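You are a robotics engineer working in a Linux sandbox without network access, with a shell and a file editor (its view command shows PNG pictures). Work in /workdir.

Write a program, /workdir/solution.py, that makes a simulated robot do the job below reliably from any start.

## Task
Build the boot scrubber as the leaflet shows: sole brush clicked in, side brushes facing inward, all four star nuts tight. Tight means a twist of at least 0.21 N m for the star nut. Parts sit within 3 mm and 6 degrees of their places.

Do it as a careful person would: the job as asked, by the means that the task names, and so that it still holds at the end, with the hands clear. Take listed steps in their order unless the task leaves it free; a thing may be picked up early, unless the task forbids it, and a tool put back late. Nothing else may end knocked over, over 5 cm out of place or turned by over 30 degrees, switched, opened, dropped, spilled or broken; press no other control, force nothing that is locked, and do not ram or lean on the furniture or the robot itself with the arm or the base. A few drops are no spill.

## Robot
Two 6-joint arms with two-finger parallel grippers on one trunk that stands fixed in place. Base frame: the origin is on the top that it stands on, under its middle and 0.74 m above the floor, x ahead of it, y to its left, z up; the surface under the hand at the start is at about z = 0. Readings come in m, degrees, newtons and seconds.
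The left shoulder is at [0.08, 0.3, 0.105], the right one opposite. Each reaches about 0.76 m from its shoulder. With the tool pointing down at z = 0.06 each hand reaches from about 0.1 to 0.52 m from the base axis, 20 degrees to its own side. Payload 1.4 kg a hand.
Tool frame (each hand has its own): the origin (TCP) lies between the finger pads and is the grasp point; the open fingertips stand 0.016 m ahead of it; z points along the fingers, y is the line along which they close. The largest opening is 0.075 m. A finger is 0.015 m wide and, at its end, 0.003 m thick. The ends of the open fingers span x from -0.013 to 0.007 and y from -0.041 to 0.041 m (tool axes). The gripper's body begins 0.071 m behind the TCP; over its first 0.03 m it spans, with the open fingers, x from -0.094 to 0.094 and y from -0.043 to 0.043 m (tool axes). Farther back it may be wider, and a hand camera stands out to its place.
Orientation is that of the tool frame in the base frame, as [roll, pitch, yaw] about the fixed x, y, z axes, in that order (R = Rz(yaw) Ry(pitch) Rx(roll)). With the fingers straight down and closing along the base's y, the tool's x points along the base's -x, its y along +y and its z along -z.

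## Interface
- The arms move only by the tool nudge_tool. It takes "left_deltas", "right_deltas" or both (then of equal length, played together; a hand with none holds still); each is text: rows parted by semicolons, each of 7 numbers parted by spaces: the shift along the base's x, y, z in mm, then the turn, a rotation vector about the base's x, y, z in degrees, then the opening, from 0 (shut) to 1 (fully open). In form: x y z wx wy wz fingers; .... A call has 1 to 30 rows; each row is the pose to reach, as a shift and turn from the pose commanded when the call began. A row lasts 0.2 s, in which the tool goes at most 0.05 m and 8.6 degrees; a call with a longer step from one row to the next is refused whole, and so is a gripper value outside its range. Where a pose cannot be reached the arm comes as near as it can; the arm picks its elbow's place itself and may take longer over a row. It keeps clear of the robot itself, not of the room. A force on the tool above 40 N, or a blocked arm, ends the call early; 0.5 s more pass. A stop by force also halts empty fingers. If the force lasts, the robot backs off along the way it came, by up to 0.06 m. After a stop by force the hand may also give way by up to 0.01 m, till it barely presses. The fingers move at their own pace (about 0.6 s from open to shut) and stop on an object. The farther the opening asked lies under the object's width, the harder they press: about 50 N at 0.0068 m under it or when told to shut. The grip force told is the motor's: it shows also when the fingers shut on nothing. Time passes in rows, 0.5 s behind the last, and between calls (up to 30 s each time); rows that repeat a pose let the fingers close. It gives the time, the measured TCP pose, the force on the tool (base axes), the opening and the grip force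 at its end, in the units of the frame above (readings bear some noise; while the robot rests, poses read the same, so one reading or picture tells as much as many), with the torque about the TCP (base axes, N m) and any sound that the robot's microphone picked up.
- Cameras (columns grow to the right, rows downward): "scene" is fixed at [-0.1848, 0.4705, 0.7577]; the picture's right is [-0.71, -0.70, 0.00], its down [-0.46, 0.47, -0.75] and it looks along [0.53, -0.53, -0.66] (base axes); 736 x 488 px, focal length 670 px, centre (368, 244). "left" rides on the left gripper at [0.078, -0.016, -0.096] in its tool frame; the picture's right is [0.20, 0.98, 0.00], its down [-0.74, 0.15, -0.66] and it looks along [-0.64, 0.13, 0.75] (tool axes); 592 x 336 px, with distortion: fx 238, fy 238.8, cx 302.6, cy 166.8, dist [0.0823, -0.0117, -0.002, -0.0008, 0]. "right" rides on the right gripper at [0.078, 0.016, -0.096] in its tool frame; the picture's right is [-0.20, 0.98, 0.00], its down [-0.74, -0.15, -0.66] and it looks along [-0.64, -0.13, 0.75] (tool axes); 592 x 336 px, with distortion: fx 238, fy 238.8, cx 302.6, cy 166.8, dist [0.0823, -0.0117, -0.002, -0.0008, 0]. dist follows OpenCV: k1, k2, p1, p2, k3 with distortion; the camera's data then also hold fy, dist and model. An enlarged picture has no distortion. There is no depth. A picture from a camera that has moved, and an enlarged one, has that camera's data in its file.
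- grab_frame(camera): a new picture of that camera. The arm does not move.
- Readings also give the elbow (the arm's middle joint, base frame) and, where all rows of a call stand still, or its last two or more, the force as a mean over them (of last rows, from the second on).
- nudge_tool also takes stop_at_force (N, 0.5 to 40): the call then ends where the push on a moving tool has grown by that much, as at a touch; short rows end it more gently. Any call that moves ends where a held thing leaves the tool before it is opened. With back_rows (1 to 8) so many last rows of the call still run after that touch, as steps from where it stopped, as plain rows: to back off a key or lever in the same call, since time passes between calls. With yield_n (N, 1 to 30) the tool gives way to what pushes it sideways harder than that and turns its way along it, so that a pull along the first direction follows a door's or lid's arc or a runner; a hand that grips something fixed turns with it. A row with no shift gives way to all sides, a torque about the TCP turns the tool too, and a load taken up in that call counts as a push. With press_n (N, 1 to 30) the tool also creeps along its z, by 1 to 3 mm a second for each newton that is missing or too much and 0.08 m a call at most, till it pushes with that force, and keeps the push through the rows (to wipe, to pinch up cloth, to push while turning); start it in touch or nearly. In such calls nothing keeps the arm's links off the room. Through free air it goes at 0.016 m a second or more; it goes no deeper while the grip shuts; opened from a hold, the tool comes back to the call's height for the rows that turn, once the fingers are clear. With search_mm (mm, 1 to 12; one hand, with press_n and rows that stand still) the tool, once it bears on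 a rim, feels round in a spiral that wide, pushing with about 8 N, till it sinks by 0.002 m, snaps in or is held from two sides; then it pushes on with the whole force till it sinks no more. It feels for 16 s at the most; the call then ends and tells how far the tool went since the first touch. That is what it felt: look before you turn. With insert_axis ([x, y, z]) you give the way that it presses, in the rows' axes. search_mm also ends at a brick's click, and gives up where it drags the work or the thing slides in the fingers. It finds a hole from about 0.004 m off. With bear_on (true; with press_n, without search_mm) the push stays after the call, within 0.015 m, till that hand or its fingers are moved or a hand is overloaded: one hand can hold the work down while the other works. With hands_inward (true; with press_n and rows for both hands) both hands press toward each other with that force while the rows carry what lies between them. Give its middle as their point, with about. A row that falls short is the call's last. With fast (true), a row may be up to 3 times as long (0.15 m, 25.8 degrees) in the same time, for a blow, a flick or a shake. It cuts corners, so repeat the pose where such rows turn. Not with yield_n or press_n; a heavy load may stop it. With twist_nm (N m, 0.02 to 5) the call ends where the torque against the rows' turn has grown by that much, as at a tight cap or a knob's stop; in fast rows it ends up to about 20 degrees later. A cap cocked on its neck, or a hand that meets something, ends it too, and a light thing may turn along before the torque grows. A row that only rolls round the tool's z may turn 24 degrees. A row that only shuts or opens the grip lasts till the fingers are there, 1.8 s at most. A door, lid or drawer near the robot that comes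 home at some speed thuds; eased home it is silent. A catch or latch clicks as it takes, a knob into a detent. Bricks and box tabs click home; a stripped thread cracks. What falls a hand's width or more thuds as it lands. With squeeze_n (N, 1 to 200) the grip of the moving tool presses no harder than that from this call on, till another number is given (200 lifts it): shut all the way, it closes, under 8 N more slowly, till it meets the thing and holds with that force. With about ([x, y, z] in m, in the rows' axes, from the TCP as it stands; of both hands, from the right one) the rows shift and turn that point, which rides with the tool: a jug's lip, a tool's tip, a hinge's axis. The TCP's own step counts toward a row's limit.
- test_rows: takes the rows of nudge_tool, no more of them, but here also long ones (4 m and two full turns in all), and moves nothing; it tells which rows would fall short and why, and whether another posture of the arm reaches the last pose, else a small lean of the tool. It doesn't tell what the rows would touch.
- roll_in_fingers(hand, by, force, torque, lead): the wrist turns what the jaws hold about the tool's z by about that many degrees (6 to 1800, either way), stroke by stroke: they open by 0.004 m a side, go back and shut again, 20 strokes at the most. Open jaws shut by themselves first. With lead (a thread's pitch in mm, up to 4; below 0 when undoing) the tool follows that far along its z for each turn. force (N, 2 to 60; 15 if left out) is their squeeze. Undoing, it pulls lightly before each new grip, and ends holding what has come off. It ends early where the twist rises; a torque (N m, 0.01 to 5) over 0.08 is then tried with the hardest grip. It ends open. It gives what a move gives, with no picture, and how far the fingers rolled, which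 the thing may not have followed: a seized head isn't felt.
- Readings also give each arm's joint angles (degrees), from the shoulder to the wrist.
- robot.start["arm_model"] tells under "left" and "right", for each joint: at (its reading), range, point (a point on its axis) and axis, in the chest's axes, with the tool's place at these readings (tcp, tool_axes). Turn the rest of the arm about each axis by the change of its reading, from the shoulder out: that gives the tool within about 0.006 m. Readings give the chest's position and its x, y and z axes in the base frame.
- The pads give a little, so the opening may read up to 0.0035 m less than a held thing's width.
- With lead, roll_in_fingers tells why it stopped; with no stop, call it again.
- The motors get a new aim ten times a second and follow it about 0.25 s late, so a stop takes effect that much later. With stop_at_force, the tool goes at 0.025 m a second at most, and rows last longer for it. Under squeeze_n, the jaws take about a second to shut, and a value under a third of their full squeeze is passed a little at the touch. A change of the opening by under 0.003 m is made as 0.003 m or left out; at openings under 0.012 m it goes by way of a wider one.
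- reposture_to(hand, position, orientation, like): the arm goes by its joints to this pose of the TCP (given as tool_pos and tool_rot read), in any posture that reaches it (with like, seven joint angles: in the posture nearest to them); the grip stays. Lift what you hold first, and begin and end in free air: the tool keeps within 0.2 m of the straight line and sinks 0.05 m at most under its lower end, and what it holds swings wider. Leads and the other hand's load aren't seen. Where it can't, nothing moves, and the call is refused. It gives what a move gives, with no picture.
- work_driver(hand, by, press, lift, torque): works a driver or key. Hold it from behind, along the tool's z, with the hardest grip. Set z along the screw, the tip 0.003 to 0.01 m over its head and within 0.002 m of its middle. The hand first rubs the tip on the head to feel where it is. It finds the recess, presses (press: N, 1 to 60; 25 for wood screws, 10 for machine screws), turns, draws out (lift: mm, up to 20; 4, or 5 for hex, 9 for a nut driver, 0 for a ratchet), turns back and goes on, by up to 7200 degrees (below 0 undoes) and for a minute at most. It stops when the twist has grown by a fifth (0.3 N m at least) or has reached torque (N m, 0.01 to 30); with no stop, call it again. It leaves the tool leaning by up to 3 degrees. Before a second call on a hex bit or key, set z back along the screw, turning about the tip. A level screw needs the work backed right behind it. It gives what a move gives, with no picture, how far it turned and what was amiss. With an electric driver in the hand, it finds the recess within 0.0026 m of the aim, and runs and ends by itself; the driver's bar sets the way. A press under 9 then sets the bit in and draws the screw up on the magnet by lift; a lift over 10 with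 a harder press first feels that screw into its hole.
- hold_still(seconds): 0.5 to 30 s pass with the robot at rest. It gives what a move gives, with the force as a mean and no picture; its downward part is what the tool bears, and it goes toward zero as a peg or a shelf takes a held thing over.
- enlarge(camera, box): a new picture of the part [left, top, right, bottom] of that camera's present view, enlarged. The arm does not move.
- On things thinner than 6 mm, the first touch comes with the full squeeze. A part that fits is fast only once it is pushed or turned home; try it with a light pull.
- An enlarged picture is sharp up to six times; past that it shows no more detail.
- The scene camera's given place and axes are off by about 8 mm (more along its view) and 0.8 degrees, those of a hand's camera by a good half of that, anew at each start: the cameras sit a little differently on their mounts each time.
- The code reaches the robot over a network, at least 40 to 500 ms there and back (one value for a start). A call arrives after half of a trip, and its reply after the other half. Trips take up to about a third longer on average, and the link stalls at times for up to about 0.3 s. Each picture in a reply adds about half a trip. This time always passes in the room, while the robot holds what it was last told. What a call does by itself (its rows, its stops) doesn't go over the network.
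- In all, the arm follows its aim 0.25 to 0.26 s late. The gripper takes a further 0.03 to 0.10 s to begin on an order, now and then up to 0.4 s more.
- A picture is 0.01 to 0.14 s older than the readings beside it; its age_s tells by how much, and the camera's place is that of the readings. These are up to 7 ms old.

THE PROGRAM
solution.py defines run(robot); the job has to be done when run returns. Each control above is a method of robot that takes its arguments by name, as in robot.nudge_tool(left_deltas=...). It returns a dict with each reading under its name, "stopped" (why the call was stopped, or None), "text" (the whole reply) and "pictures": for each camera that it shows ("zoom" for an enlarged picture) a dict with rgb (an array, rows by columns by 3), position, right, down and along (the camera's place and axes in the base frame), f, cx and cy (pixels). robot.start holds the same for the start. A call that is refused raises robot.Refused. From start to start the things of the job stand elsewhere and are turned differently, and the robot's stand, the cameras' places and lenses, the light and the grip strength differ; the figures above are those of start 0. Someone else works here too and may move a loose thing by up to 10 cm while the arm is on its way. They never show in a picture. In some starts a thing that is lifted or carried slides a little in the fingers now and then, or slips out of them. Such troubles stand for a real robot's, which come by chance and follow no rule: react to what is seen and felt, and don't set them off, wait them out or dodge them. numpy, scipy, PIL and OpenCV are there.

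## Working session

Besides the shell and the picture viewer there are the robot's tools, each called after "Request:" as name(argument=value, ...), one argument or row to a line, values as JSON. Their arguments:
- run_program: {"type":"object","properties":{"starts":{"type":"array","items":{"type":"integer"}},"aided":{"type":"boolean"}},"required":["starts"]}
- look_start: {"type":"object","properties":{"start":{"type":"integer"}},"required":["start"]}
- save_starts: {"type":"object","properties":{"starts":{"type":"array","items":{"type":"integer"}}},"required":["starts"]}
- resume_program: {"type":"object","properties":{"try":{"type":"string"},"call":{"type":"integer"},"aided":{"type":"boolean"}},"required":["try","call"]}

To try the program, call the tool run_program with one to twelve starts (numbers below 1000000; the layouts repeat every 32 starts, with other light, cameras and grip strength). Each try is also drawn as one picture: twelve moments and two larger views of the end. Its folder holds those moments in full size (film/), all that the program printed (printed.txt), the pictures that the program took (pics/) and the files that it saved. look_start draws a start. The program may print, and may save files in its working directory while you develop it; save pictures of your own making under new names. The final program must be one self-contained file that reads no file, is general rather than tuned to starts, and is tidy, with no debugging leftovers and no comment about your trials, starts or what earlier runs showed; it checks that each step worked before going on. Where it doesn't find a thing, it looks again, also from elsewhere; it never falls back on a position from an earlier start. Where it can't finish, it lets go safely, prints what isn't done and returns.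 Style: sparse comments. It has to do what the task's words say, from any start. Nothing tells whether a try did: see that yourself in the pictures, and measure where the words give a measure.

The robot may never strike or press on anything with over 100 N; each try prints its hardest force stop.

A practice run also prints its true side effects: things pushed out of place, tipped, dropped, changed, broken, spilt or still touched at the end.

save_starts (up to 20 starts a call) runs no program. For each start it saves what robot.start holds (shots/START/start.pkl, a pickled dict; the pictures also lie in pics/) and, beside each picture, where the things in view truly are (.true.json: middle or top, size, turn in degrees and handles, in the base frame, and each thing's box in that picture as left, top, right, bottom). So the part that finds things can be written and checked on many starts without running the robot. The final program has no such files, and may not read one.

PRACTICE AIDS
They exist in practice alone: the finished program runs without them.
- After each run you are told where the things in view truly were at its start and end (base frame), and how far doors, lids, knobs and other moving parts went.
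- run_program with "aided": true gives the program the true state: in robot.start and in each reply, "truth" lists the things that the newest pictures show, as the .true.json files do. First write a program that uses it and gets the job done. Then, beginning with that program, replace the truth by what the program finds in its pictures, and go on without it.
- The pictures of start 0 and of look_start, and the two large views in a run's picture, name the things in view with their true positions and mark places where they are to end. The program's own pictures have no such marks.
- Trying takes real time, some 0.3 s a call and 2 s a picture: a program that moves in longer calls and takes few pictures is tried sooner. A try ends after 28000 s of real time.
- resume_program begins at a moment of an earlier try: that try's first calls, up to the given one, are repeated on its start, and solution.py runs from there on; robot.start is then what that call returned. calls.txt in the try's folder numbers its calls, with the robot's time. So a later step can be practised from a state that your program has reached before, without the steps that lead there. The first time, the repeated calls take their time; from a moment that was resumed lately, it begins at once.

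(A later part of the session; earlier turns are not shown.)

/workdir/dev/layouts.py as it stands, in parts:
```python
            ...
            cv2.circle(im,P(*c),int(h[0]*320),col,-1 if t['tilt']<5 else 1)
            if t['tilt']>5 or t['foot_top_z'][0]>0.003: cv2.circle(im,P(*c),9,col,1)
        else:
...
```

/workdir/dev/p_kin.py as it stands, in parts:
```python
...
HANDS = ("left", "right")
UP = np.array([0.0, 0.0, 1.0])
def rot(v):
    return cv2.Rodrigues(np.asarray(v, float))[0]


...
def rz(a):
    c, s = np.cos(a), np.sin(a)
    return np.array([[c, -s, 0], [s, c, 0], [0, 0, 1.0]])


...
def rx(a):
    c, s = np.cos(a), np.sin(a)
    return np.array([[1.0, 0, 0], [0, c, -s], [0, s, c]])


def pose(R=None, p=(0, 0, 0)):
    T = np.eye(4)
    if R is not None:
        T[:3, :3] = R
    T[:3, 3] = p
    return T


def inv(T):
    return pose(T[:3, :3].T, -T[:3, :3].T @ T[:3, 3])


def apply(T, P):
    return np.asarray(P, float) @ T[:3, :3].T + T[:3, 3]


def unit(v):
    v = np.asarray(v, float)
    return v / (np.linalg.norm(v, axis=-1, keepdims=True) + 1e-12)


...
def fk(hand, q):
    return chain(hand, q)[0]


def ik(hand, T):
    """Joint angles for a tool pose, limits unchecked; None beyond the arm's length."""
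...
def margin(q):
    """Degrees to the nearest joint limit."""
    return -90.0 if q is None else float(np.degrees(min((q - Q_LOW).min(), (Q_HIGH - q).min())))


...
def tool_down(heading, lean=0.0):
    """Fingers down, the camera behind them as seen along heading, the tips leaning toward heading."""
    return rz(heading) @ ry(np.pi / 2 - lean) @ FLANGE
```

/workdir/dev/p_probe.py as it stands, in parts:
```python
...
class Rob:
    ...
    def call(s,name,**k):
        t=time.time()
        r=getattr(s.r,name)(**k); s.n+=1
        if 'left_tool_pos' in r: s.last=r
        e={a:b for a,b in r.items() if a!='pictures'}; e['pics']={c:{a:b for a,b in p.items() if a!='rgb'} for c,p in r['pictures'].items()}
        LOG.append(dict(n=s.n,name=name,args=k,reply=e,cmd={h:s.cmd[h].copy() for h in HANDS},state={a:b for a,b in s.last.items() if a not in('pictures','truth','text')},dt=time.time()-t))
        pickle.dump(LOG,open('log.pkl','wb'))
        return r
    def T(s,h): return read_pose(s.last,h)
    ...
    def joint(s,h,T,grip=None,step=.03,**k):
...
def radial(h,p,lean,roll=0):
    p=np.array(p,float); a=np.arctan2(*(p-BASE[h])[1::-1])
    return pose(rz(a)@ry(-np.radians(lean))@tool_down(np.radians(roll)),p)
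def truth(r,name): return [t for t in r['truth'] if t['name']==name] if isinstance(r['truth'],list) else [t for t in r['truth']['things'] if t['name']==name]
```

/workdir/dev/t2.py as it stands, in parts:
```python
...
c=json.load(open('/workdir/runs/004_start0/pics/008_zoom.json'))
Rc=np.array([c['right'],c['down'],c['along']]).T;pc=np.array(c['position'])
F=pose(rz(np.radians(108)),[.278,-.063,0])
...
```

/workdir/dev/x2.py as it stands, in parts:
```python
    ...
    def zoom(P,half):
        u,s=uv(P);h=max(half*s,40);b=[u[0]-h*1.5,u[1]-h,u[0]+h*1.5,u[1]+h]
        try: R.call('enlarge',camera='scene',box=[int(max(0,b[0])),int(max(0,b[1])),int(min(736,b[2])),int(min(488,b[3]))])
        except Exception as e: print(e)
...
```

View /workdir/dev/v/a.png

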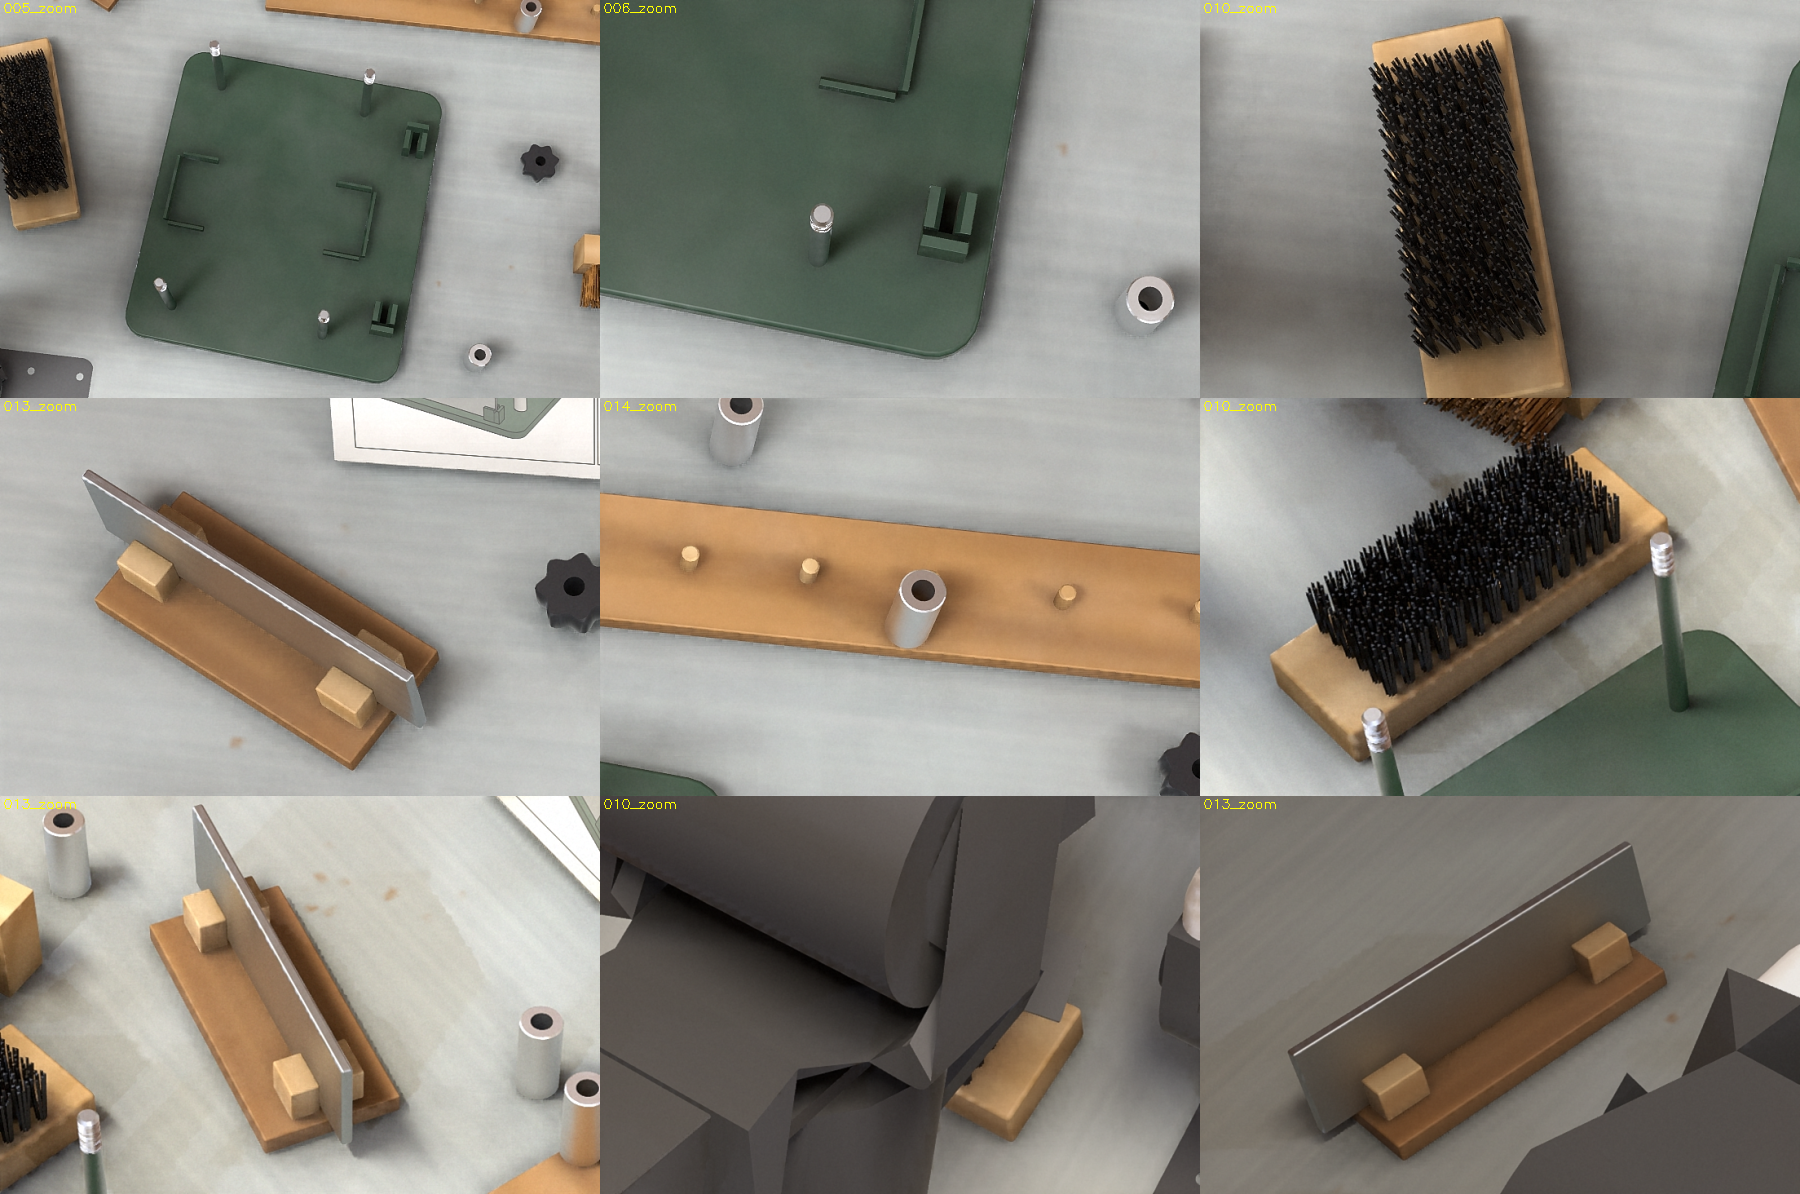

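```bash
cd /workdir; cat > dev/p_vis.py <<'E'


def ramp(x, a, b):
    return np.clip((x - a) / (b - a), 0, 1)


def sample(img, uv):
    flat = np.ascontiguousarray(uv.reshape(-1, 2), np.float32)
    pad = -len(flat) % 512
    grid = np.pad(flat, ((0, pad), (0, 0))).reshape(-1, 512, 2)
    out = cv2.remap(img, grid, None, cv2.INTER_LINEAR, borderMode=cv2.BORDER_REPLICATE)
    return out.reshape(-1, *img.shape[2:])[:len(flat)].reshape(uv.shape[:-1] + img.shape[2:])


def grey_balance(rgb):
    """Channel gains that make the table neutral."""
    px = cv2.blur(rgb, (5, 5))[::3, ::3].reshape(-1, 3).astype(np.float32) + 4
    px = px[(px.mean(1) > 70) & (px.max(1) < 250)]
    log = np.log(px) - np.log(px).mean(1, keepdims=True)
    mid = np.zeros(3)
    for width in (0.1, 0.07, 0.05, 0.035, 0.025, 0.025):
        w = np.exp(-0.5 * ((log - mid) ** 2).sum(1) / width ** 2) + 1e-12
        mid = w @ log / w.sum()
    return np.exp(-mid).astype(np.float32)


GREEN, WOOD, DARK, METAL, HOLE = range(5)


class View:
    """A picture with its lens; T is the camera's pose."""

    def __init__(self, pic, gains):
        axes = np.array([pic["right"], pic["down"], pic["along"]], float).T
        u, _, vt = np.linalg.svd(axes)
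        self.T = pose(u @ vt, pic["position"])
        self.f = np.array([pic["f"], pic.get("fy", pic["f"])], float)
        self.c = np.array([pic["cx"], pic["cy"]], float) - 0.5
        self.dist = np.array(pic["dist"], float) if "dist" in pic else None
        self.rgb, self.gains = pic["rgb"], gains
        self.size = np.array(self.rgb.shape[1::-1])
        self.hides = []
        self._maps = None

    def maps(self):
        """Smoothed colour, and how much each pixel looks like each material."""
        if self._maps is None:
            img = cv2.GaussianBlur(self.rgb.astype(np.float32) * self.gains, (0, 0), 0.8)
            r, g, b = cv2.split(np.log(img + 6))
            light = img.mean(2)
            green = ramp(g - np.maximum(r, b * 0.5 + r * 0.5), 0.07, 0.17)
            wood = ramp(r - b, 0.2, 0.4) * ramp(g - b, 0.08, 0.2)
            dark = ramp(light, 95, 60) * (1 - green) * (1 - wood)
            self._maps = img, cv2.merge([green, wood, dark.astype(np.float32)])
        return self._maps

    def pixels(self, Pc):
        xy = Pc[..., :2] / np.maximum(Pc[..., 2:], 1e-4)
        if self.dist is not None:
            k1, k2, p1, p2, k3 = self.dist
            x, y = xy[..., 0], xy[..., 1]
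            r2 = np.minimum(x * x + y * y, 3.0)
            k = 1 + r2 * (k1 + r2 * (k2 + r2 * k3))
            xy = np.stack([x * k + 2 * p1 * x * y + p2 * (r2 + 2 * x * x),
                           y * k + p1 * (r2 + 2 * y * y) + 2 * p2 * x * y], -1)
        return xy * self.f + self.c

    def project(self, P):
        return self.pixels(apply(inv(self.T), P))

    def rays(self, uv):
        xy = (np.asarray(uv, float) - self.c) / self.f
        if self.dist is not None:
            xy = cv2.undistortPoints(xy.reshape(-1, 1, 2), np.eye(3), self.dist).reshape(xy.shape)
        return np.concatenate([xy, np.ones_like(xy[..., :1])], -1) @ self.T[:3, :3].T

    def on_plane(self, uv, z):
        d = self.rays(uv)
        return self.T[:3, 3] + d * ((z - self.T[2, 3]) / np.minimum(d[..., 2:], -1e-3))

    def inside(self, uv, border=3):
        return ((uv > border) & (uv < self.size - 1 - border)).all(-1)


def ring(r, n=40, centre=(0, 0)):
    a = np.arange(n) * 2 * np.pi / n
    return np.c_[np.cos(a), np.sin(a)] * np.reshape(r, (-1, 1)) + centre


def rect(x0, x1, y0, y1):
    (x0, x1), (y0, y1) = sorted((x0, x1)), sorted((y0, y1))
    return np.array([[x0, y0], [x1, y0], [x1, y1], [x0, y1]], float)


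def rounded(hx, hy, r):
    a = np.linspace(0, np.pi / 2, 9)
    return np.vstack([np.c_[np.cos(a + k * np.pi / 2), np.sin(a + k * np.pi / 2)] * r + [sx * (hx - r), sy * (hy - r)]
                      for k, (sx, sy) in enumerate(((1, 1), (-1, 1), (-1, -1), (1, -1)))])


class Model:
    """Upright prisms, given in mm, as edge samples and convex solids."""

    def __init__(self, step):
        self.step = step
        self.rows, self.solids, self.hulls = [], [], []

    def _edge(self, a, b, n1, n2, smooth, stuff, weight):
        n = max(1, round(np.linalg.norm(b - a) / self.step))
        for u in (np.arange(n) + 0.5) / n:
            self.rows.append([*(a + (b - a) * u) / 1000, *unit(b - a), *n1, *n2, smooth, stuff, weight])

    def prism(self, poly, z0, z1, stuff, top=1.0, side=1.0, foot=1.0, solid=True):
        smooth = len(poly) > 8
        nxt = np.roll(poly, -1, 0)
        normals = np.c_[unit((nxt - poly)[:, ::-1] * [1, -1]), np.zeros(len(poly))]
        for i, (a, b, n) in enumerate(zip(poly, nxt, normals)):
            if top:
                self._edge(np.r_[a, z1], np.r_[b, z1], UP, n, 0, stuff, top)
            if foot:
                self._edge(np.r_[b, z0], np.r_[a, z0], -UP, n, 0, stuff, foot)
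            if side:
                self._edge(np.r_[a, z0], np.r_[a, z1], normals[i - 1], n, smooth, stuff, side)
        hull = cv2.convexHull(poly.astype(np.float32))[:, 0].astype(float)
        hull = hull[::max(1, len(hull) // 12)] if len(hull) != 36 else hull[np.arange(36) % 9 % 4 == 0]
        self.hulls.append((np.vstack([np.c_[hull, np.full(len(hull), z)] for z in (z0, z1)]) / 1000, stuff))
        if solid:
            n = unit((np.roll(hull, -1, 0) - hull)[:, ::-1] * [1, -1])
            planes = np.vstack([np.c_[n, np.zeros(len(n)), (n * hull).sum(1)], [0, 0, 1, z1], [0, 0, -1, -z0]])
            planes[:, 3] = (planes[:, 3] - (0.3 if solid is True else solid)) / 1000
            self.solids.append(planes)
        return self

    def bore(self, centre, r, z, facing=1, weight=1.5):
        poly = ring(r, 20, centre)[::facing]
        for a, b in zip(poly, np.roll(poly, -1, 0)):
            self._edge(np.r_[a, z], np.r_[b, z], UP * facing, np.zeros(3), 0, HOLE, weight)
        return self

    def done(self):
        rows = np.array(self.rows).reshape(-1, 15)
        self.P, self.D, self.n1, self.n2 = (rows[:, i:i + 3] for i in (0, 3, 6, 9))
        self.smooth, self.stuff, self.weight = rows[:, 12] > 0, rows[:, 13].astype(int), rows[:, 14]
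        self.corners = np.vstack([h for h, _ in self.hulls])
        return self

    def blocks(self, eye, P):
        """Which of the points P this model hides from eye (both in its own frame)."""
        hit = np.zeros(len(P), bool)
        for planes in self.solids:
            at = planes[:, :3] @ eye - planes[:, 3]
            slope = (P - eye) @ planes[:, :3].T
            t = -at / np.where(np.abs(slope) < 1e-12, 1e-12, slope)
            enter = np.where(slope < 0, t, 0).max(1)
            leave = np.where(slope >= 0, t, 1).min(1)
            hit |= np.maximum(enter, 0) < np.minimum(leave, 1)
        return hit

    def seen_from(self, eye):
        """Indices of the visible samples, their tangents with the solid on the left, and which are outlines."""
        a = ((eye - self.P) * self.n1).sum(1) > 0
        b = ((eye - self.P) * self.n2).sum(1) > 0
        i = np.flatnonzero(np.where(self.smooth, a != b, a | b))
        i = i[~self.blocks(eye, self.P[i])]
        return i, self.D[i] * np.where(a[i], 1, -1)[:, None], (a != b)[i]


def edge_profiles(view, model, M, reach, hides=()):
    """Edge strength along the normals of a model at pose M in the camera's frame."""
    i, D, outline = model.seen_from(inv(M)[:3, 3])
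    Pc = apply(M, model.P[i])
    uv = view.pixels(Pc)
    keep = (Pc[:, 2] > 0.02) & view.inside(uv)
    for other, H in hides:
        if keep.any():
            G = inv(H)
            keep[keep] = ~other.blocks(G[:3, 3], apply(G, Pc[keep]))
    i, D, outline, Pc, uv = i[keep], D[keep], outline[keep], Pc[keep], uv[keep]
    if not len(i):
        return None
    along = unit(view.pixels(Pc + 1e-4 * D @ M[:3, :3].T) - uv)
    out = along[:, ::-1] * [-1, 1]
    img, stuffs = view.maps()
    offsets = np.arange(-reach - 4, reach + 5)
    at = uv[:, None] + out[:, None] * offsets[:, None]
    colour = sum(sample(img, at + along[:, None] * s) for s in (-1.5, 0, 1.5)) / 3
    grad = (colour[:, 4:-2] - colour[:, 2:-4]) / (colour[:, 3:-3].mean(2, keepdims=True) * 0.5 + 60)
    sharp = np.sqrt((grad ** 2).sum(2) + 3 * ((grad - grad.mean(2, keepdims=True)) ** 2).sum(2))
    stuff = model.stuff[i]
    like = np.take_along_axis(sample(stuffs, at), np.minimum(stuff, DARK)[:, None, None], 2)[..., 0]
    inner, outer = like[:, :-6], like[:, 6:]
    trust = np.where(outline[:, None], inner * (1 - 0.6 * outer), 0.6 * inner * outer)
    trust[stuff == METAL] = 0.8
    trust[stuff == HOLE] = grad[stuff == HOLE].mean(2) > 0
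    trust *= view.inside(at[:, 3:-3], 1)
    return dict(i=i, uv=uv, out=out, sharp=sharp, trust=trust, depth=Pc[:, 2])


def match_edges(view, model, M, reach, hides=()):
    """For each visible sample the nearest convincing edge: model points, pixels, normals, weights."""
    e = edge_profiles(view, model, M, reach, hides)
    if e is None:
        return None
    s = e["sharp"]
    mid = s[:, 1:-1]
    offsets = np.arange(-reach, reach + 1)
    worth = mid / (mid + 0.12) * ramp(mid, 0.025, 0.07) * e["trust"][:, 1:-1] * (mid >= s[:, :-2]) * (mid > s[:, 2:])
    k = (worth * np.exp(-0.7 * (offsets / reach) ** 2)).argmax(1)
    n = np.arange(len(k))
    a, b, c = s[n, k], s[n, k + 1], s[n, k + 2]
    shift = offsets[k] + np.clip(0.5 * (a - c) / np.minimum(a - 2 * b + c, -1e-6), -0.5, 0.5)
    return dict(P=model.P[e["i"]], uv=e["uv"] + e["out"] * shift[:, None], out=e["out"], shift=shift,
                worth=worth[n, k], weight=model.weight[e["i"]], depth=e["depth"], stuff=model.stuff[e["i"]])


def twist(x):
    return pose(rot(x[3:6]), x[:3])


def fit(setup, sigma, reaches, x=None, extra=None):
    """Fits parameters (prior: zero, spread sigma) to edges.

    setup(x) lists (view, model, pose in the camera, hiding models with their poses).
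    reaches are the search ranges in metres, round by round. Gives x, its covariance and the edge support.
    """
    sigma = np.asarray(sigma, float)
    x = np.zeros(len(sigma)) if x is None else np.array(x, float)
    cov, support = np.diag(sigma ** 2), 0.0
    for reach in reaches:
        found = []
        for k, (view, model, M, hides) in enumerate(setup(x)):
            px = int(np.clip(reach * view.f[0] / max(np.linalg.norm(M[:3, 3]), 0.08), 3, 60))
            m = match_edges(view, model, M, px, hides)
            if m is not None:
                found.append((k, m, max(0.35 * px, 0.9)))
        if not found:
            return x, cov, 0.0

        def misfit(y):
            items = setup(y)
            return np.concatenate([((items[k][0].pixels(apply(items[k][2], m["P"])) - m["uv"]) * m["out"]).sum(1)
                                   for k, m, _ in found])
        scale = np.concatenate([np.full(len(m["P"]), s) for _, m, s in found])
        weight = np.concatenate([m["weight"] for _, m, _ in found])
        worth = np.concatenate([m["worth"] for _, m, _ in found])
        r = misfit(x)
        J = np.array([(misfit(x + d) - r) / 1e-5 for d in np.eye(len(x)) * 1e-5]).T
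        H0, g0 = np.diag(sigma ** -2), x / sigma ** 2
        if extra is not None:
            e = extra(x)
            E = np.array([(extra(x + d) - e) / 1e-5 for d in np.eye(len(x)) * 1e-5]).T
            H0, g0 = H0 + E.T @ E, g0 + E.T @ e
        dx = np.zeros(len(x))
        for shrink in (2.0, 1.4, 1.0, 0.8, 0.7, 0.7):
            res = r + J @ dx
            w = weight * worth / (1 + (res / (scale * shrink)) ** 2) ** 2 / (1.5 * scale) ** 2
            H = H0 + (J.T * w) @ J
            dx = -np.linalg.solve(H, g0 + (J.T * w) @ r)
        x = x + dx
        cov = np.linalg.inv(H)
        near = np.exp(-0.5 * ((r + J @ dx) / np.maximum(scale, 1.2)) ** 2)
        support = float((weight * ramp(worth, 0, 0.3) * near).sum() / (weight.sum() + 10))
    return x, cov, support
E
cat > dev/tools.py <<'E'
import json,glob,pickle,os,sys
for _f in ('p_kin','p_vis'): exec(open(f'/workdir/dev/{_f}.py').read())
np.set_printoptions(precision=3,suppress=True,linewidth=200)
def loadpic(f):
    p=json.load(open(f[:-4]+'.json'));p['rgb']=cv2.imread(f)[:,:,::-1].copy();return p
def loadview(f,cam=None):
    d=os.path.dirname(f)
    if cam is None: cam=f[:-4].split('_')[-1]
    if cam=='zoom': cam='scene'
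    return View(loadpic(f),grey_balance(loadpic(f'{d}/000_{cam}.png')['rgb']))
def things(s,name=None):
    return [t for t in json.load(open(f'/workdir/shots/{s%32}/pics/000_scene.true.json'))['things'] if name in(None,t['name'])]
def tpose(t): return pose(rz(np.radians(t['yaw'])),[*t['centre'][:2],t['foot_top_z'][0]])
def draw(view,items,scale=1,im=None):
    if im is None: im=cv2.resize(view.rgb[:,:,::-1],None,fx=scale,fy=scale,interpolation=cv2.INTER_CUBIC)
    for model,M,*h in items:
        e=edge_profiles(view,model,M,3,h[0] if h else ())
        if e is None: continue
        for u in e['uv']:
            u=np.round((u+.5)*scale-.5).astype(int); im[u[1],u[0]]=(0,0,255) if scale<2 else (0,0,255); im[u[1],u[0]+1]=(0,255,255)
    return im
def save(name,ims,cols):
    ims=list(ims);h=max(x.shape[0] for x in ims);w=max(x.shape[1] for x in ims)
    ims=[np.pad(x,((0,h-x.shape[0]),(0,w-x.shape[1]),(0,0))) for x in ims]
    while len(ims)%cols: ims.append(np.zeros_like(ims[0]))
    cv2.imwrite(f'/workdir/dev/v/{name}.png',np.vstack([np.hstack(ims[i:i+cols]) for i in range(0,len(ims),cols)]))
E
cat > dev/t3.py <<'E'
exec(open('/workdir/dev/tools.py').read())
D=dict(t=10,cr=18,sx=96,sy=15,sd=62.5,sr=4,top=115,bx=27.5,by=80.5,bw=3.5,bh=6,bl=28,py=-97,px0=63,px1=80.5,pe=7,ps=3,pw=10,ph=22,hx=125,hy=112.5)
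def frame(D,step=3):
    g=type('g',(),D);m=Model(step)
    m.prism(rounded(g.hx,g.hy,g.cr),0,g.t,GREEN,foot=.5)
    for a in(-1,1):
        for b in (-1,1):
            m.prism(ring(g.sr,24,(a*g.sx,g.sy+b*g.sd)),g.t,g.top-1,METAL,top=0,foot=0)
            m.prism(ring(g.sr-1,12,(a*g.sx,g.sy+b*g.sd)),g.top-1,g.top,METAL,side=0,foot=0)
            m.prism(rect(a*g.bx,a*(g.bx+g.bw),g.sy+b*(g.by-g.bl),g.sy+b*g.by),g.t,g.t+g.bh,GREEN)
            m.prism(rect(a*g.px0,a*g.px1,g.py+b*g.ps,g.py+b*g.pw),g.t,g.t+g.ph,GREEN)
        m.prism(rect(-g.bx,g.bx,g.sy+a*g.by,g.sy+a*(g.by+g.bw)),g.t,g.t+g.bh,GREEN)
        m.prism(rect(a*g.px1,a*(g.px1+g.pe),g.py-g.pw,g.py+g.pw),g.t,g.t+g.ph,GREEN)
    return m.done()
def sets():
    for run,s,n in (('007_start21',21,5),('007_start13',13,5),('007_start18',18,5),('007_start16',16,5),('006_start0',0,4)):
        yield s,[loadview(f) for f in sorted(glob.glob(f'/workdir/runs/{run}/pics/*zoom.png'))[:n]]
if __name__=='__main__':
    m=frame(D);ims=[]
    for s,V in sets():
        F=tpose(things(s,'scrubber frame')[0])
        x,cov,sup=fit(lambda x:[(v,m,inv(v.T)@F@twist(x),()) for v in V],[.02,.02,.02,.02,.02,.03],[.025,.02,.012,.008,.005,.003,.002,.001,.001])
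        print(s,x[:3]*1000,np.degrees(x[3:]),sup)
        if s in(21,0): ims+=[draw(v,[(m,inv(v.T)@F@twist(x))]) for v in V[:2]]
    save('a',ims,2)
E
time python3 dev/t3.py
```

```text
21 [-1.567 11.266  9.595] [ 0.364 -0.043  0.804] 0.5553628755346499
13 [-1.923  8.752  4.45 ] [ 0.145  0.101 -1.001] 0.5868197979863518
18 [ 0.414 -9.673 24.735] [0.251 0.354 1.082] 0.4248349666734991
16 [-7.636 58.615 54.389] [-0.659 -0.382  2.626] 0.10521991456944259
0 [ -5.111 -21.973  -3.342] [-0.605  0.661  0.657] 0.4623037217245663
real	0m4.564s
user	0m4.228s
sys	0m0.191s
```

View /workdir/dev/v/a.png

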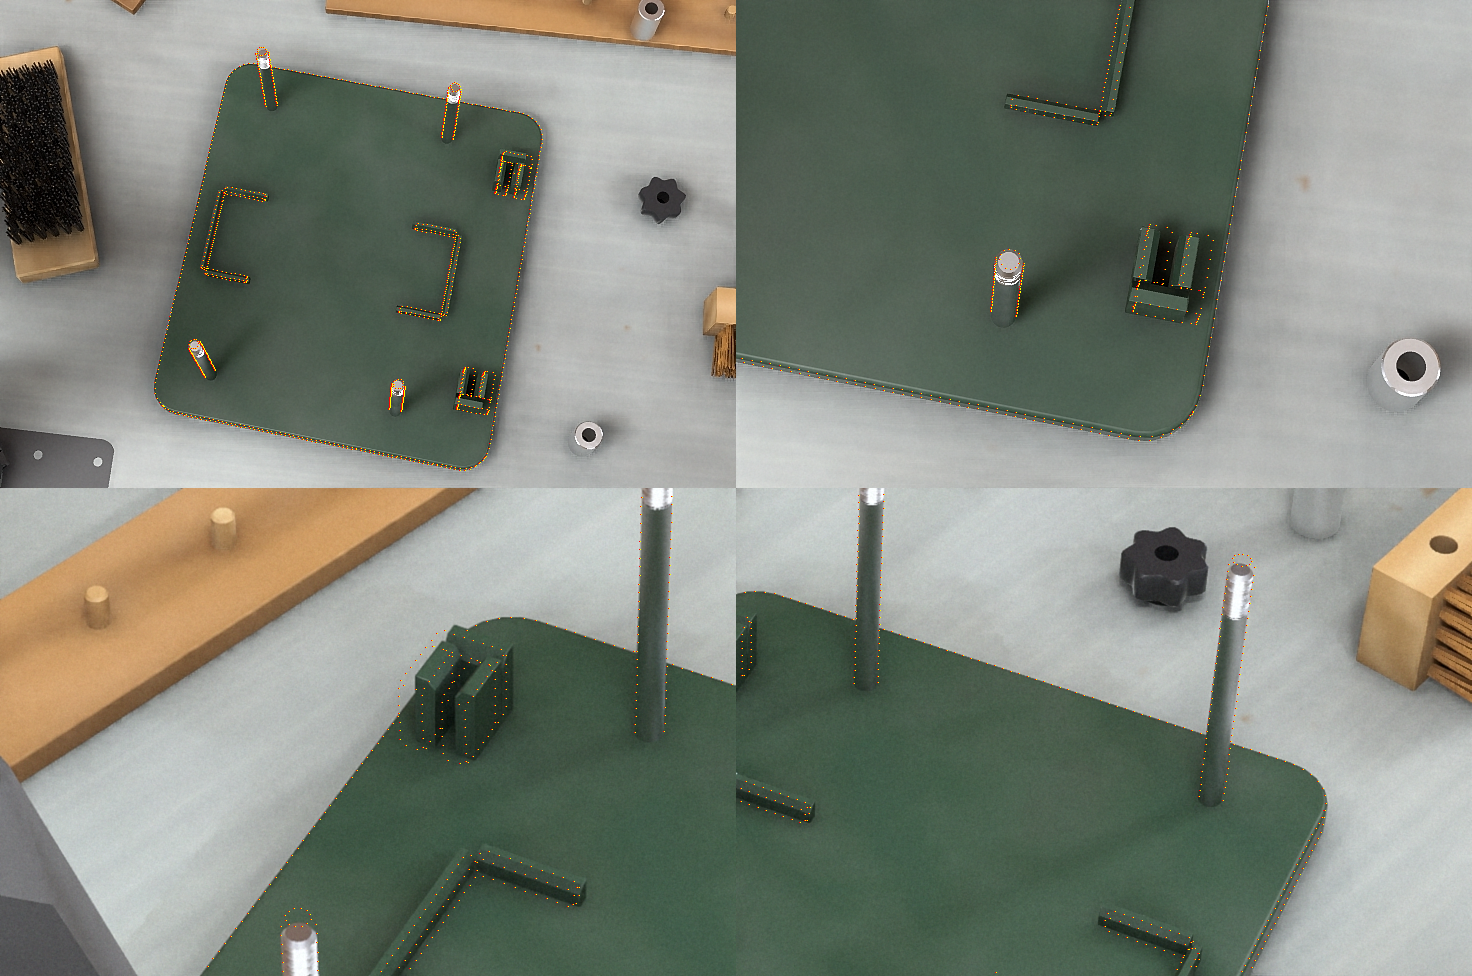

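```bash
cd /workdir; cat > dev/dims.py <<'E'
# joint fit of model dimensions; groups = list of (list of (view, Tcam_from_world), pose)
def dimfit(build,D,free,groups,reaches,sig=3.0,psig=(.02,.02,.02,.05,.05,.05),hides=lambda v:()):
    D=dict(D);D0=dict(D);poses=[g[1].copy() for g in groups]
    for reach in reaches:
        counts=[];orig=Model._edge
        def rec(self,a,b,*r):
            k=len(self.rows);orig(self,a,b,*r);counts.append(len(self.rows)-k)
        Model._edge=rec;m=build(D);dP=[]
        for k in free:
            it=iter(counts)
            def fixed(self,a,b,n1,n2,smooth,stuff,weight):
                n=next(it)
                for u in (np.arange(n)+.5)/n: self.rows.append([*(a+(b-a)*u)/1000,*unit(b-a),*n1,*n2,smooth,stuff,weight])
            Model._edge=fixed;dP.append((build({**D,k:D[k]+.01}).P-m.P)/.01)
        Model._edge=orig
        N=len(free)+6*len(groups);Js=[];rs=[];ws=[];ss=[]
        for gi,((V,_),F) in enumerate(zip(groups,poses)):
            for v in V:
                M=inv(v.T)@F;px=int(np.clip(reach*v.f[0]/np.linalg.norm(M[:3,3]),3,40))
                e=match_edges(v,m,M,px,hides(v))
                if e is None: continue
                idx=edge_profiles(v,m,M,px,hides(v))['i']
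                f=lambda M,P:((v.pixels(apply(M,P))-e['uv'])*e['out']).sum(1)
                r=f(M,e['P']);J=np.zeros((len(r),N))
                for j in range(len(free)): J[:,j]=(f(M,e['P']+dP[j][idx]*.01)-r)/.01
                for j in range(6): J[:,len(free)+6*gi+j]=(f(M@twist(np.eye(6)[j]*1e-5),e['P'])-r)/1e-5
                Js.append(J);rs.append(r);ws.append(e['worth']*e['weight']);ss.append(np.full(len(r),max(.35*px,.9)))
        J,r,w0,s=np.vstack(Js),np.concatenate(rs),np.concatenate(ws),np.concatenate(ss)
        H0=np.diag(np.r_[np.full(len(free),sig),np.tile(psig,len(groups))]**-2.);dx=np.zeros(N)
        for sh in(2,1.4,1,.8,.7):
            w=w0/(1+((r+J@dx)/(s*sh))**2)**2/(1.5*s)**2;H=H0+(J.T*w)@J;dx=-np.linalg.solve(H,(J.T*w)@r)
        for j,k in enumerate(free): D[k]+=dx[j]
        poses=[F@twist(dx[len(free)+6*i:][:6]) for i,F in enumerate(poses)]
    sd=np.sqrt(np.diag(np.linalg.inv(H)))
    print(', '.join('%s=%.2f(%.2f)'%(k,D[k],sd[j]) for j,k in enumerate(free)))
    return D,poses
E
cat > dev/t4.py <<'E'
exec(open('/workdir/dev/t3.py').read().split("if __name__")[0]);exec(open('/workdir/dev/dims.py').read())
D.update(py=-93.5,top=112.5,pw=9,sy=15.5)
m=frame(D);G=[]
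for s,V in sets():
    if s==16: continue
    F=tpose(things(s,'scrubber frame')[0])
    x,cov,sup=fit(lambda x:[(v,m,inv(v.T)@F@twist(x),()) for v in V],[.02,.02,.02,.02,.02,.03],[.025,.02,.012,.008,.005,.003,.002,.001,.001])
    G.append((V,F@twist(x)))
F=tpose(things(0,'scrubber frame')[0])
for f in sorted(glob.glob('/workdir/runs/006_start0/pics/0*right.png'))[1:7]:
    v=loadview(f)
    x,cov,sup=fit(lambda x:[(v,m,inv(v.T)@F@twist(x),())],[.02,.02,.02,.08,.08,.08],[.03,.025,.02,.015,.012,.008,.005,.003,.002,.001,.001])
    print(x[:3]*1000,np.degrees(x[3:]),sup,np.sqrt(np.diag(cov))*[1000,1000,1000,57,57,57]);G.append(([v],F@twist(x)))
free=[k for k in D if k not in('hx',)]
D,poses=dimfit(frame,D,free,G,[.003,.002,.002,.0015,.001,.001,.001,.001])
m=frame(D)
ims=[draw(G[g][0][k],[(m,inv(G[g][0][k].T)@poses[g])]) for g,k in ((0,1),(3,0),(3,3),(2,3))]
save('a',ims,2)
save('b',[draw(G[g][0][0],[(m,inv(G[g][0][0].T)@poses[g])],1.5) for g in(4,6,7,8)],2)
E
time python3 dev/t4.py
```

```text
[20.194 -7.773 15.965] [-2.563 -3.354 -0.506] 0.6276616084995174 [0.201 0.307 0.393 0.156 0.134 0.12 ]
[19.008 -4.748 10.768] [-2.206 -3.237 -0.648] 0.5460035982909317 [0.181 0.274 0.393 0.166 0.156 0.151]
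[20.258 -5.336  8.642] [-2.236 -3.742 -0.386] 0.6032443107458655 [0.409 0.318 0.459 0.242 0.255 0.308]
[22.252 -6.929 11.117] [-2.359 -4.343 -0.428] 0.4749975983063742 [0.313 0.42  0.564 0.186 0.205 0.216]
[19.565 -6.345 13.439] [-2.23  -2.415 -1.35 ] 0.6213020304096322 [0.229 0.21  0.378 0.173 0.16  0.149]
[18.383 -3.104 14.432] [-2.176 -3.253 -0.647] 0.5410036778922708 [0.238 0.3   0.448 0.165 0.16  0.127]
t=10.63(0.25), cr=17.74(0.23), sx=96.45(0.07), sy=14.54(0.05), sd=62.29(0.04), sr=3.87(0.02), top=110.72(0.28), bx=27.72(0.06), by=81.20(0.08), bw=3.42(0.08), bh=4.79(0.13), bl=30.97(0.14), py=-93.95(0.08), px0=65.21(0.12), px1=80.92(0.15), pe=7.33(0.19), ps=3.04(0.08), pw=8.88(0.06), ph=24.02(0.18), hy=112.48(0.07)
real	0m18.891s
user	0m19.476s
sys	0m0.344s
```

View /workdir/dev/v/a.png

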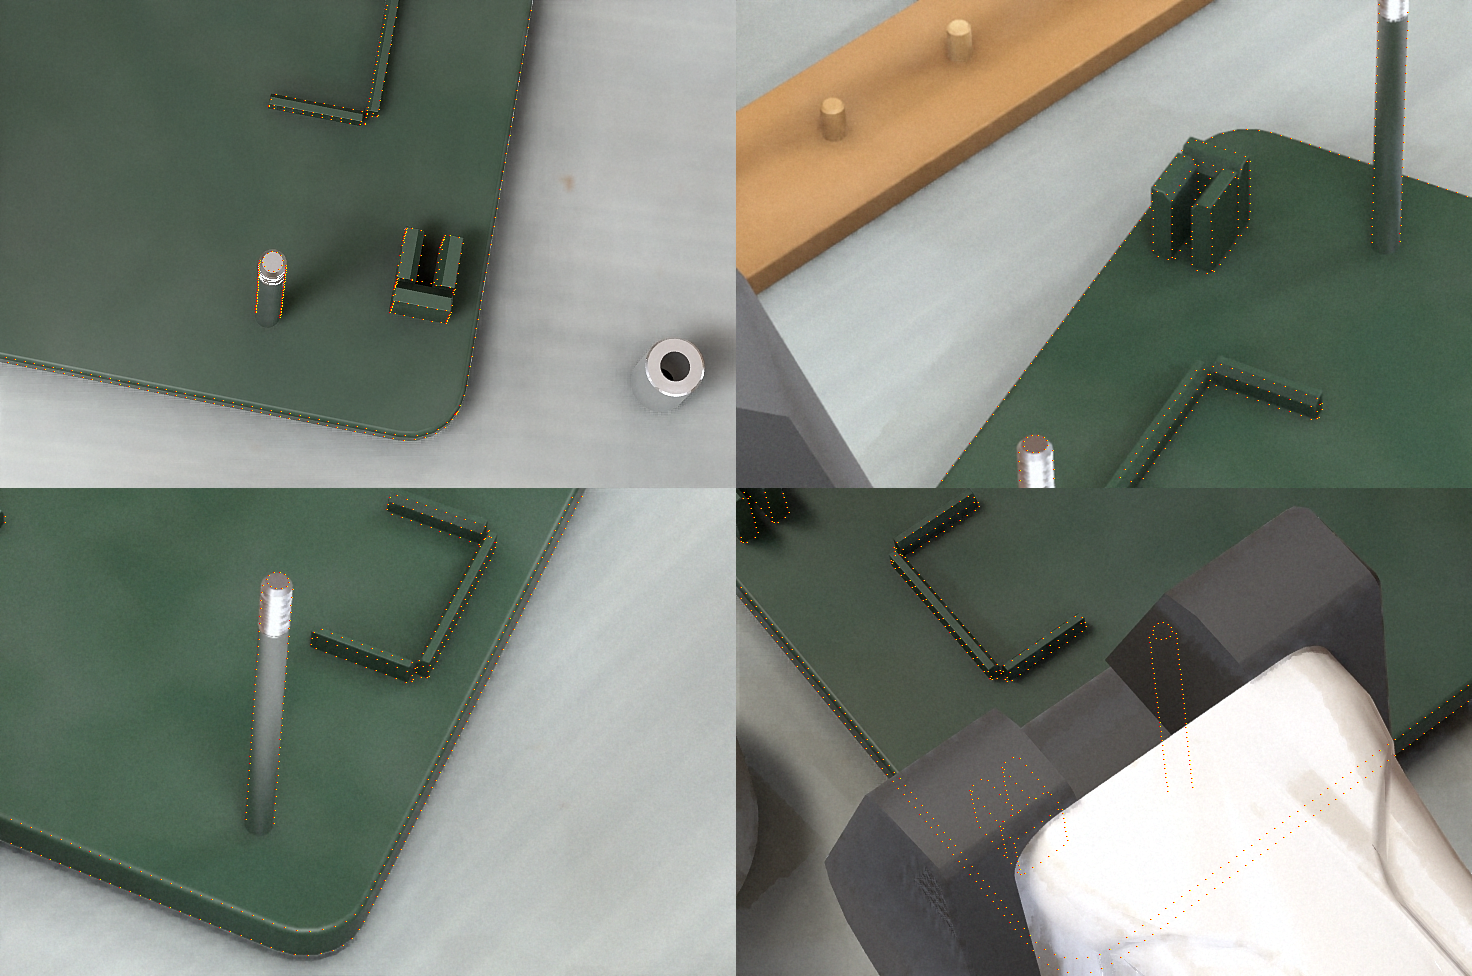

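```bash
cd /workdir
cat > dev/x3.py <<'E'
def run(robot):
    R=Rob(robot);rng=np.random.default_rng(1)
    f=truth(robot.start,'scrubber frame')[0];c=np.array([*f['centre'][:2],.02])
    park={h:pose(rz(s*1.0)@tool_down(0,.45),[.2,s*.52,.2]) for h,s in(('left',1),('right',-1))}
    for h in HANDS: R.joint(h,park[h])
    for h in HANDS:
        Ts=[]
        while len(Ts)<12:
            p=c+[*rng.uniform(-.2,.2,2),rng.uniform(.14,.2)]
            T=radial(h,p,rng.uniform(0,30),rng.uniform(-100,100));T[:3,:3]=T[:3,:3]@rx(rng.normal()*.15)
            if margin(ik(h,T))<4 or p[0]<.14 or p[0]>.45: continue
            cam=apply(T,[.078,0,-.096]);d=T[:3,:3].T@unit(c-cam)
            if cam[2]<.19 or cam[0]<.1 or abs(d[1])>.3 or not .22<np.arctan2(-d[0],d[2])<.6: continue
            Ts.append(T)
        Ts.sort(key=lambda T:ik(h,T)[5])
        for i,T in enumerate(Ts):
            R.joint(h,T);R.call('grab_frame',camera=h)
            if i%3==0:
                q=ik(h,T)
                for j in range(2):
                    d=np.radians(3)*rng.choice([-1,1],6) if j==0 else -d
                    R.rows(h,[fk(h,q+d/2),fk(h,q+d),fk(h,q+d),fk(h,q+d/2),T,T]);R.call('grab_frame',camera=h)
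        R.joint(h,park[h])
E
cat dev/p_kin.py dev/p_probe.py dev/x3.py > solution.py
```

```text
(no output)
```

Request:
run_program(
  starts=[21,13,3,10],
  aided=true,
)

```text
start 21: the program ran to its end; ended at 116 s after 85 calls; force stops 0; side effects: none; picture: runs/008_start21/film.png
truly, at the start (base frame, m): scrubber frame middle [0.233, 0.059, 0.058], turned -4.0 degrees; side brush middle [0.248, 0.437, 0.022], turned -90.0 degrees; side brush middle [0.21, -0.27, 0.022], turned -179.0 degrees; scraper bar middle [0.454, 0.281, 0.031], turned -117.0 degrees; spacer sleeve middle [0.129, -0.106, 0.019], turned 42.0 degrees; spacer sleeve middle [0.501, -0.051, 0.019], turned -32.0 degrees; spacer sleeve middle [0.287, -0.222, 0.019], turned -57.0 degrees; spacer sleeve middle [0.425, -0.127, 0.028], turned 115.0 degrees; sole brush middle [0.277, 0.282, 0.023], turned -71.0 degrees; star nut middle [0.481, 0.158, 0.009], turned 111.0 degrees; star nut middle [0.299, -0.147, 0.009], turned 141.0 degrees; star nut middle [0.375, -0.243, 0.009], turned -20.0 degrees; star nut middle [0.545, -0.265, 0.009], turned -11.0 degrees; slotted stand middle [0.454, 0.281, 0.013], turned -117.0 degrees; long peg board middle [0.443, -0.109, 0.01], turned -90.0 degrees; leaflet middle [0.637, 0.06, 0.133], turned -88.0 degrees
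truly, at the end (base frame, m): scrubber frame middle [0.233, 0.059, 0.058], turned -4.0 degrees; side brush middle [0.248, 0.437, 0.022], turned -90.0 degrees; side brush middle [0.21, -0.27, 0.022], turned -179.0 degrees; scraper bar middle [0.454, 0.281, 0.031], turned -117.0 degrees; spacer sleeve middle [0.129, -0.106, 0.019], turned 42.0 degrees; spacer sleeve middle [0.501, -0.051, 0.019], turned -32.0 degrees; spacer sleeve middle [0.287, -0.222, 0.019], turned -57.0 degrees; spacer sleeve middle [0.425, -0.127, 0.028], turned 115.0 degrees; sole brush middle [0.277, 0.282, 0.023], turned -71.0 degrees; star nut middle [0.481, 0.158, 0.009], turned 111.0 degrees; star nut middle [0.299, -0.147, 0.009], turned 141.0 degrees; star nut middle [0.375, -0.243, 0.009], turned -20.0 degrees; star nut middle [0.545, -0.265, 0.009], turned -11.0 degrees; slotted stand middle [0.454, 0.281, 0.013], turned -117.0 degrees

start 13: the program ran to its end; ended at 98 s after 86 calls; force stops 0; side effects: none; picture: runs/008_start13/film.png
truly, at the start (base frame, m): scrubber frame middle [0.283, 0.073, 0.058], turned 177.0 degrees; side brush middle [0.171, 0.449, 0.022], turned -25.0 degrees; side brush middle [0.29, -0.117, 0.022], turned -88.0 degrees; scraper bar middle [0.487, 0.361, 0.031], turned -86.0 degrees; spacer sleeve middle [0.309, 0.265, 0.019], turned 125.0 degrees; spacer sleeve middle [0.475, 0.236, 0.019], turned 144.0 degrees; spacer sleeve middle [0.654, -0.183, 0.019], turned -159.0 degrees; spacer sleeve middle [0.346, -0.302, 0.019], turned -29.0 degrees; sole brush middle [0.345, 0.402, 0.023], turned -1.0 degrees; star nut middle [0.423, -0.19, 0.009], turned 158.0 degrees; star nut middle [0.282, -0.221, 0.009], turned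 114.0 degrees; star nut middle [0.424, -0.13, 0.009], turned -85.0 degrees; star nut middle [0.487, -0.044, 0.018], turned 28.0 degrees; slotted stand middle [0.487, 0.361, 0.013], turned -86.0 degrees; long peg board middle [0.503, -0.044, 0.01], turned -90.0 degrees; leaflet middle [0.666, 0.103, 0.133], turned -87.0 degrees
truly, at the end (base frame, m): scrubber frame middle [0.283, 0.073, 0.058], turned 177.0 degrees; side brush middle [0.171, 0.449, 0.022], turned -25.0 degrees; side brush middle [0.29, -0.117, 0.022], turned -88.0 degrees; scraper bar middle [0.487, 0.361, 0.031], turned -86.0 degrees; spacer sleeve middle [0.309, 0.265, 0.019], turned 125.0 degrees; spacer sleeve middle [0.475, 0.236, 0.019], turned 144.0 degrees; spacer sleeve middle [0.654, -0.183, 0.019], turned -159.0 degrees; spacer sleeve middle [0.346, -0.302, 0.019], turned -29.0 degrees; sole brush middle [0.345, 0.402, 0.023], turned -1.0 degrees; star nut middle [0.423, -0.19, 0.009], turned 158.0 degrees; star nut middle [0.282, -0.221, 0.009], turned 114.0 degrees; star nut middle [0.424, -0.13, 0.009], turned -85.0 degrees; star nut middle [0.487, -0.044, 0.018], turned 28.0 degrees; slotted stand middle [0.487, 0.361, 0.013], turned -86.0 degrees

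start 3: the program ran to its end; ended at 98 s after 85 calls; force stops 0; side effects: none; picture: runs/008_start3/film.png
truly, at the start (base frame, m): scrubber frame middle [0.243, 0.03, 0.058], turned -169.0 degrees; side brush middle [0.215, 0.371, 0.022], turned 137.0 degrees; side brush middle [0.332, -0.29, 0.022], turned -34.0 degrees; scraper bar middle [0.476, 0.201, 0.031], turned -103.0 degrees; spacer sleeve middle [0.447, -0.039, 0.019], turned 97.0 degrees; spacer sleeve middle [0.435, -0.097, 0.019], turned -145.0 degrees; spacer sleeve middle [0.375, -0.159, 0.019], turned 113.0 degrees; spacer sleeve middle [0.426, -0.168, 0.019], turned 121.0 degrees; sole brush middle [0.374, 0.337, 0.023], turned -4.0 degrees; star nut middle [0.552, 0.09, 0.009], turned -41.0 degrees; star nut middle [0.597, -0.151, 0.009], turned -101.0 degrees; star nut middle [0.426, 0.04, 0.009], turned 36.0 degrees; star nut middle [0.094, -0.173, 0.009], turned 29.0 degrees; slotted stand middle [0.476, 0.201, 0.013], turned -103.0 degrees; long peg board middle [0.5, -0.14, 0.01], turned -90.0 degrees; leaflet middle [0.697, 0.102, 0.133], turned -89.0 degrees
truly, at the end (base frame, m): scrubber frame middle [0.243, 0.03, 0.058], turned -169.0 degrees; side brush middle [0.215, 0.371, 0.022], turned 137.0 degrees; side brush middle [0.332, -0.29, 0.022], turned -34.0 degrees; scraper bar middle [0.476, 0.201, 0.031], turned -103.0 degrees; spacer sleeve middle [0.447, -0.039, 0.019], turned 97.0 degrees; spacer sleeve middle [0.435, -0.097, 0.019], turned -145.0 degrees; spacer sleeve middle [0.375, -0.159, 0.019], turned 113.0 degrees; spacer sleeve middle [0.426, -0.168, 0.019], turned 121.0 degrees; sole brush middle [0.374, 0.337, 0.023], turned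 -4.0 degrees; star nut middle [0.552, 0.09, 0.009], turned -41.0 degrees; star nut middle [0.597, -0.151, 0.009], turned -101.0 degrees; star nut middle [0.426, 0.04, 0.009], turned 36.0 degrees; star nut middle [0.094, -0.173, 0.009], turned 29.0 degrees

start 10: the program ran to its end; ended at 102 s after 84 calls; force stops 0; side effects: none; picture: runs/008_start10/film.png
truly, at the start (base frame, m): scrubber frame middle [0.322, 0.05, 0.058], turned -90.0 degrees; side brush middle [0.211, 0.436, 0.022], turned -173.0 degrees; side brush middle [0.289, -0.2, 0.022], turned -90.0 degrees; scraper bar middle [0.479, 0.365, 0.031], turned -77.0 degrees; spacer sleeve middle [0.154, -0.025, 0.019], turned -145.0 degrees; spacer sleeve middle [0.334, -0.134, 0.019], turned 8.0 degrees; spacer sleeve middle [0.478, 0.231, 0.019], turned 173.0 degrees; spacer sleeve middle [0.467, 0.145, 0.019], turned 57.0 degrees; sole brush middle [0.274, 0.248, 0.023], turned -94.0 degrees; star nut middle [0.399, 0.247, 0.009], turned -158.0 degrees; star nut middle [0.563, -0.314, 0.009], turned 163.0 degrees; star nut middle [0.504, -0.191, 0.018], turned -90.0 degrees; star nut middle [0.44, -0.349, 0.009], turned 56.0 degrees; slotted stand middle [0.479, 0.365, 0.013], turned -77.0 degrees; long peg board middle [0.5, -0.09, 0.01], turned -90.0 degrees; leaflet middle [0.686, 0.101, 0.133], turned -89.0 degrees
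truly, at the end (base frame, m): scrubber frame middle [0.322, 0.05, 0.058], turned -90.0 degrees; side brush middle [0.211, 0.436, 0.022], turned -173.0 degrees; side brush middle [0.289, -0.2, 0.022], turned -90.0 degrees; scraper bar middle [0.479, 0.365, 0.031], turned -77.0 degrees; spacer sleeve middle [0.154, -0.025, 0.019], turned -145.0 degrees; spacer sleeve middle [0.334, -0.134, 0.019], turned 8.0 degrees; spacer sleeve middle [0.478, 0.231, 0.019], turned 173.0 degrees; spacer sleeve middle [0.467, 0.145, 0.019], turned 57.0 degrees; sole brush middle [0.274, 0.248, 0.023], turned -94.0 degrees; star nut middle [0.399, 0.247, 0.009], turned -158.0 degrees; star nut middle [0.563, -0.314, 0.009], turned 163.0 degrees; star nut middle [0.504, -0.191, 0.018], turned -90.0 degrees; slotted stand middle [0.479, 0.365, 0.013], turned -77.0 degrees
```

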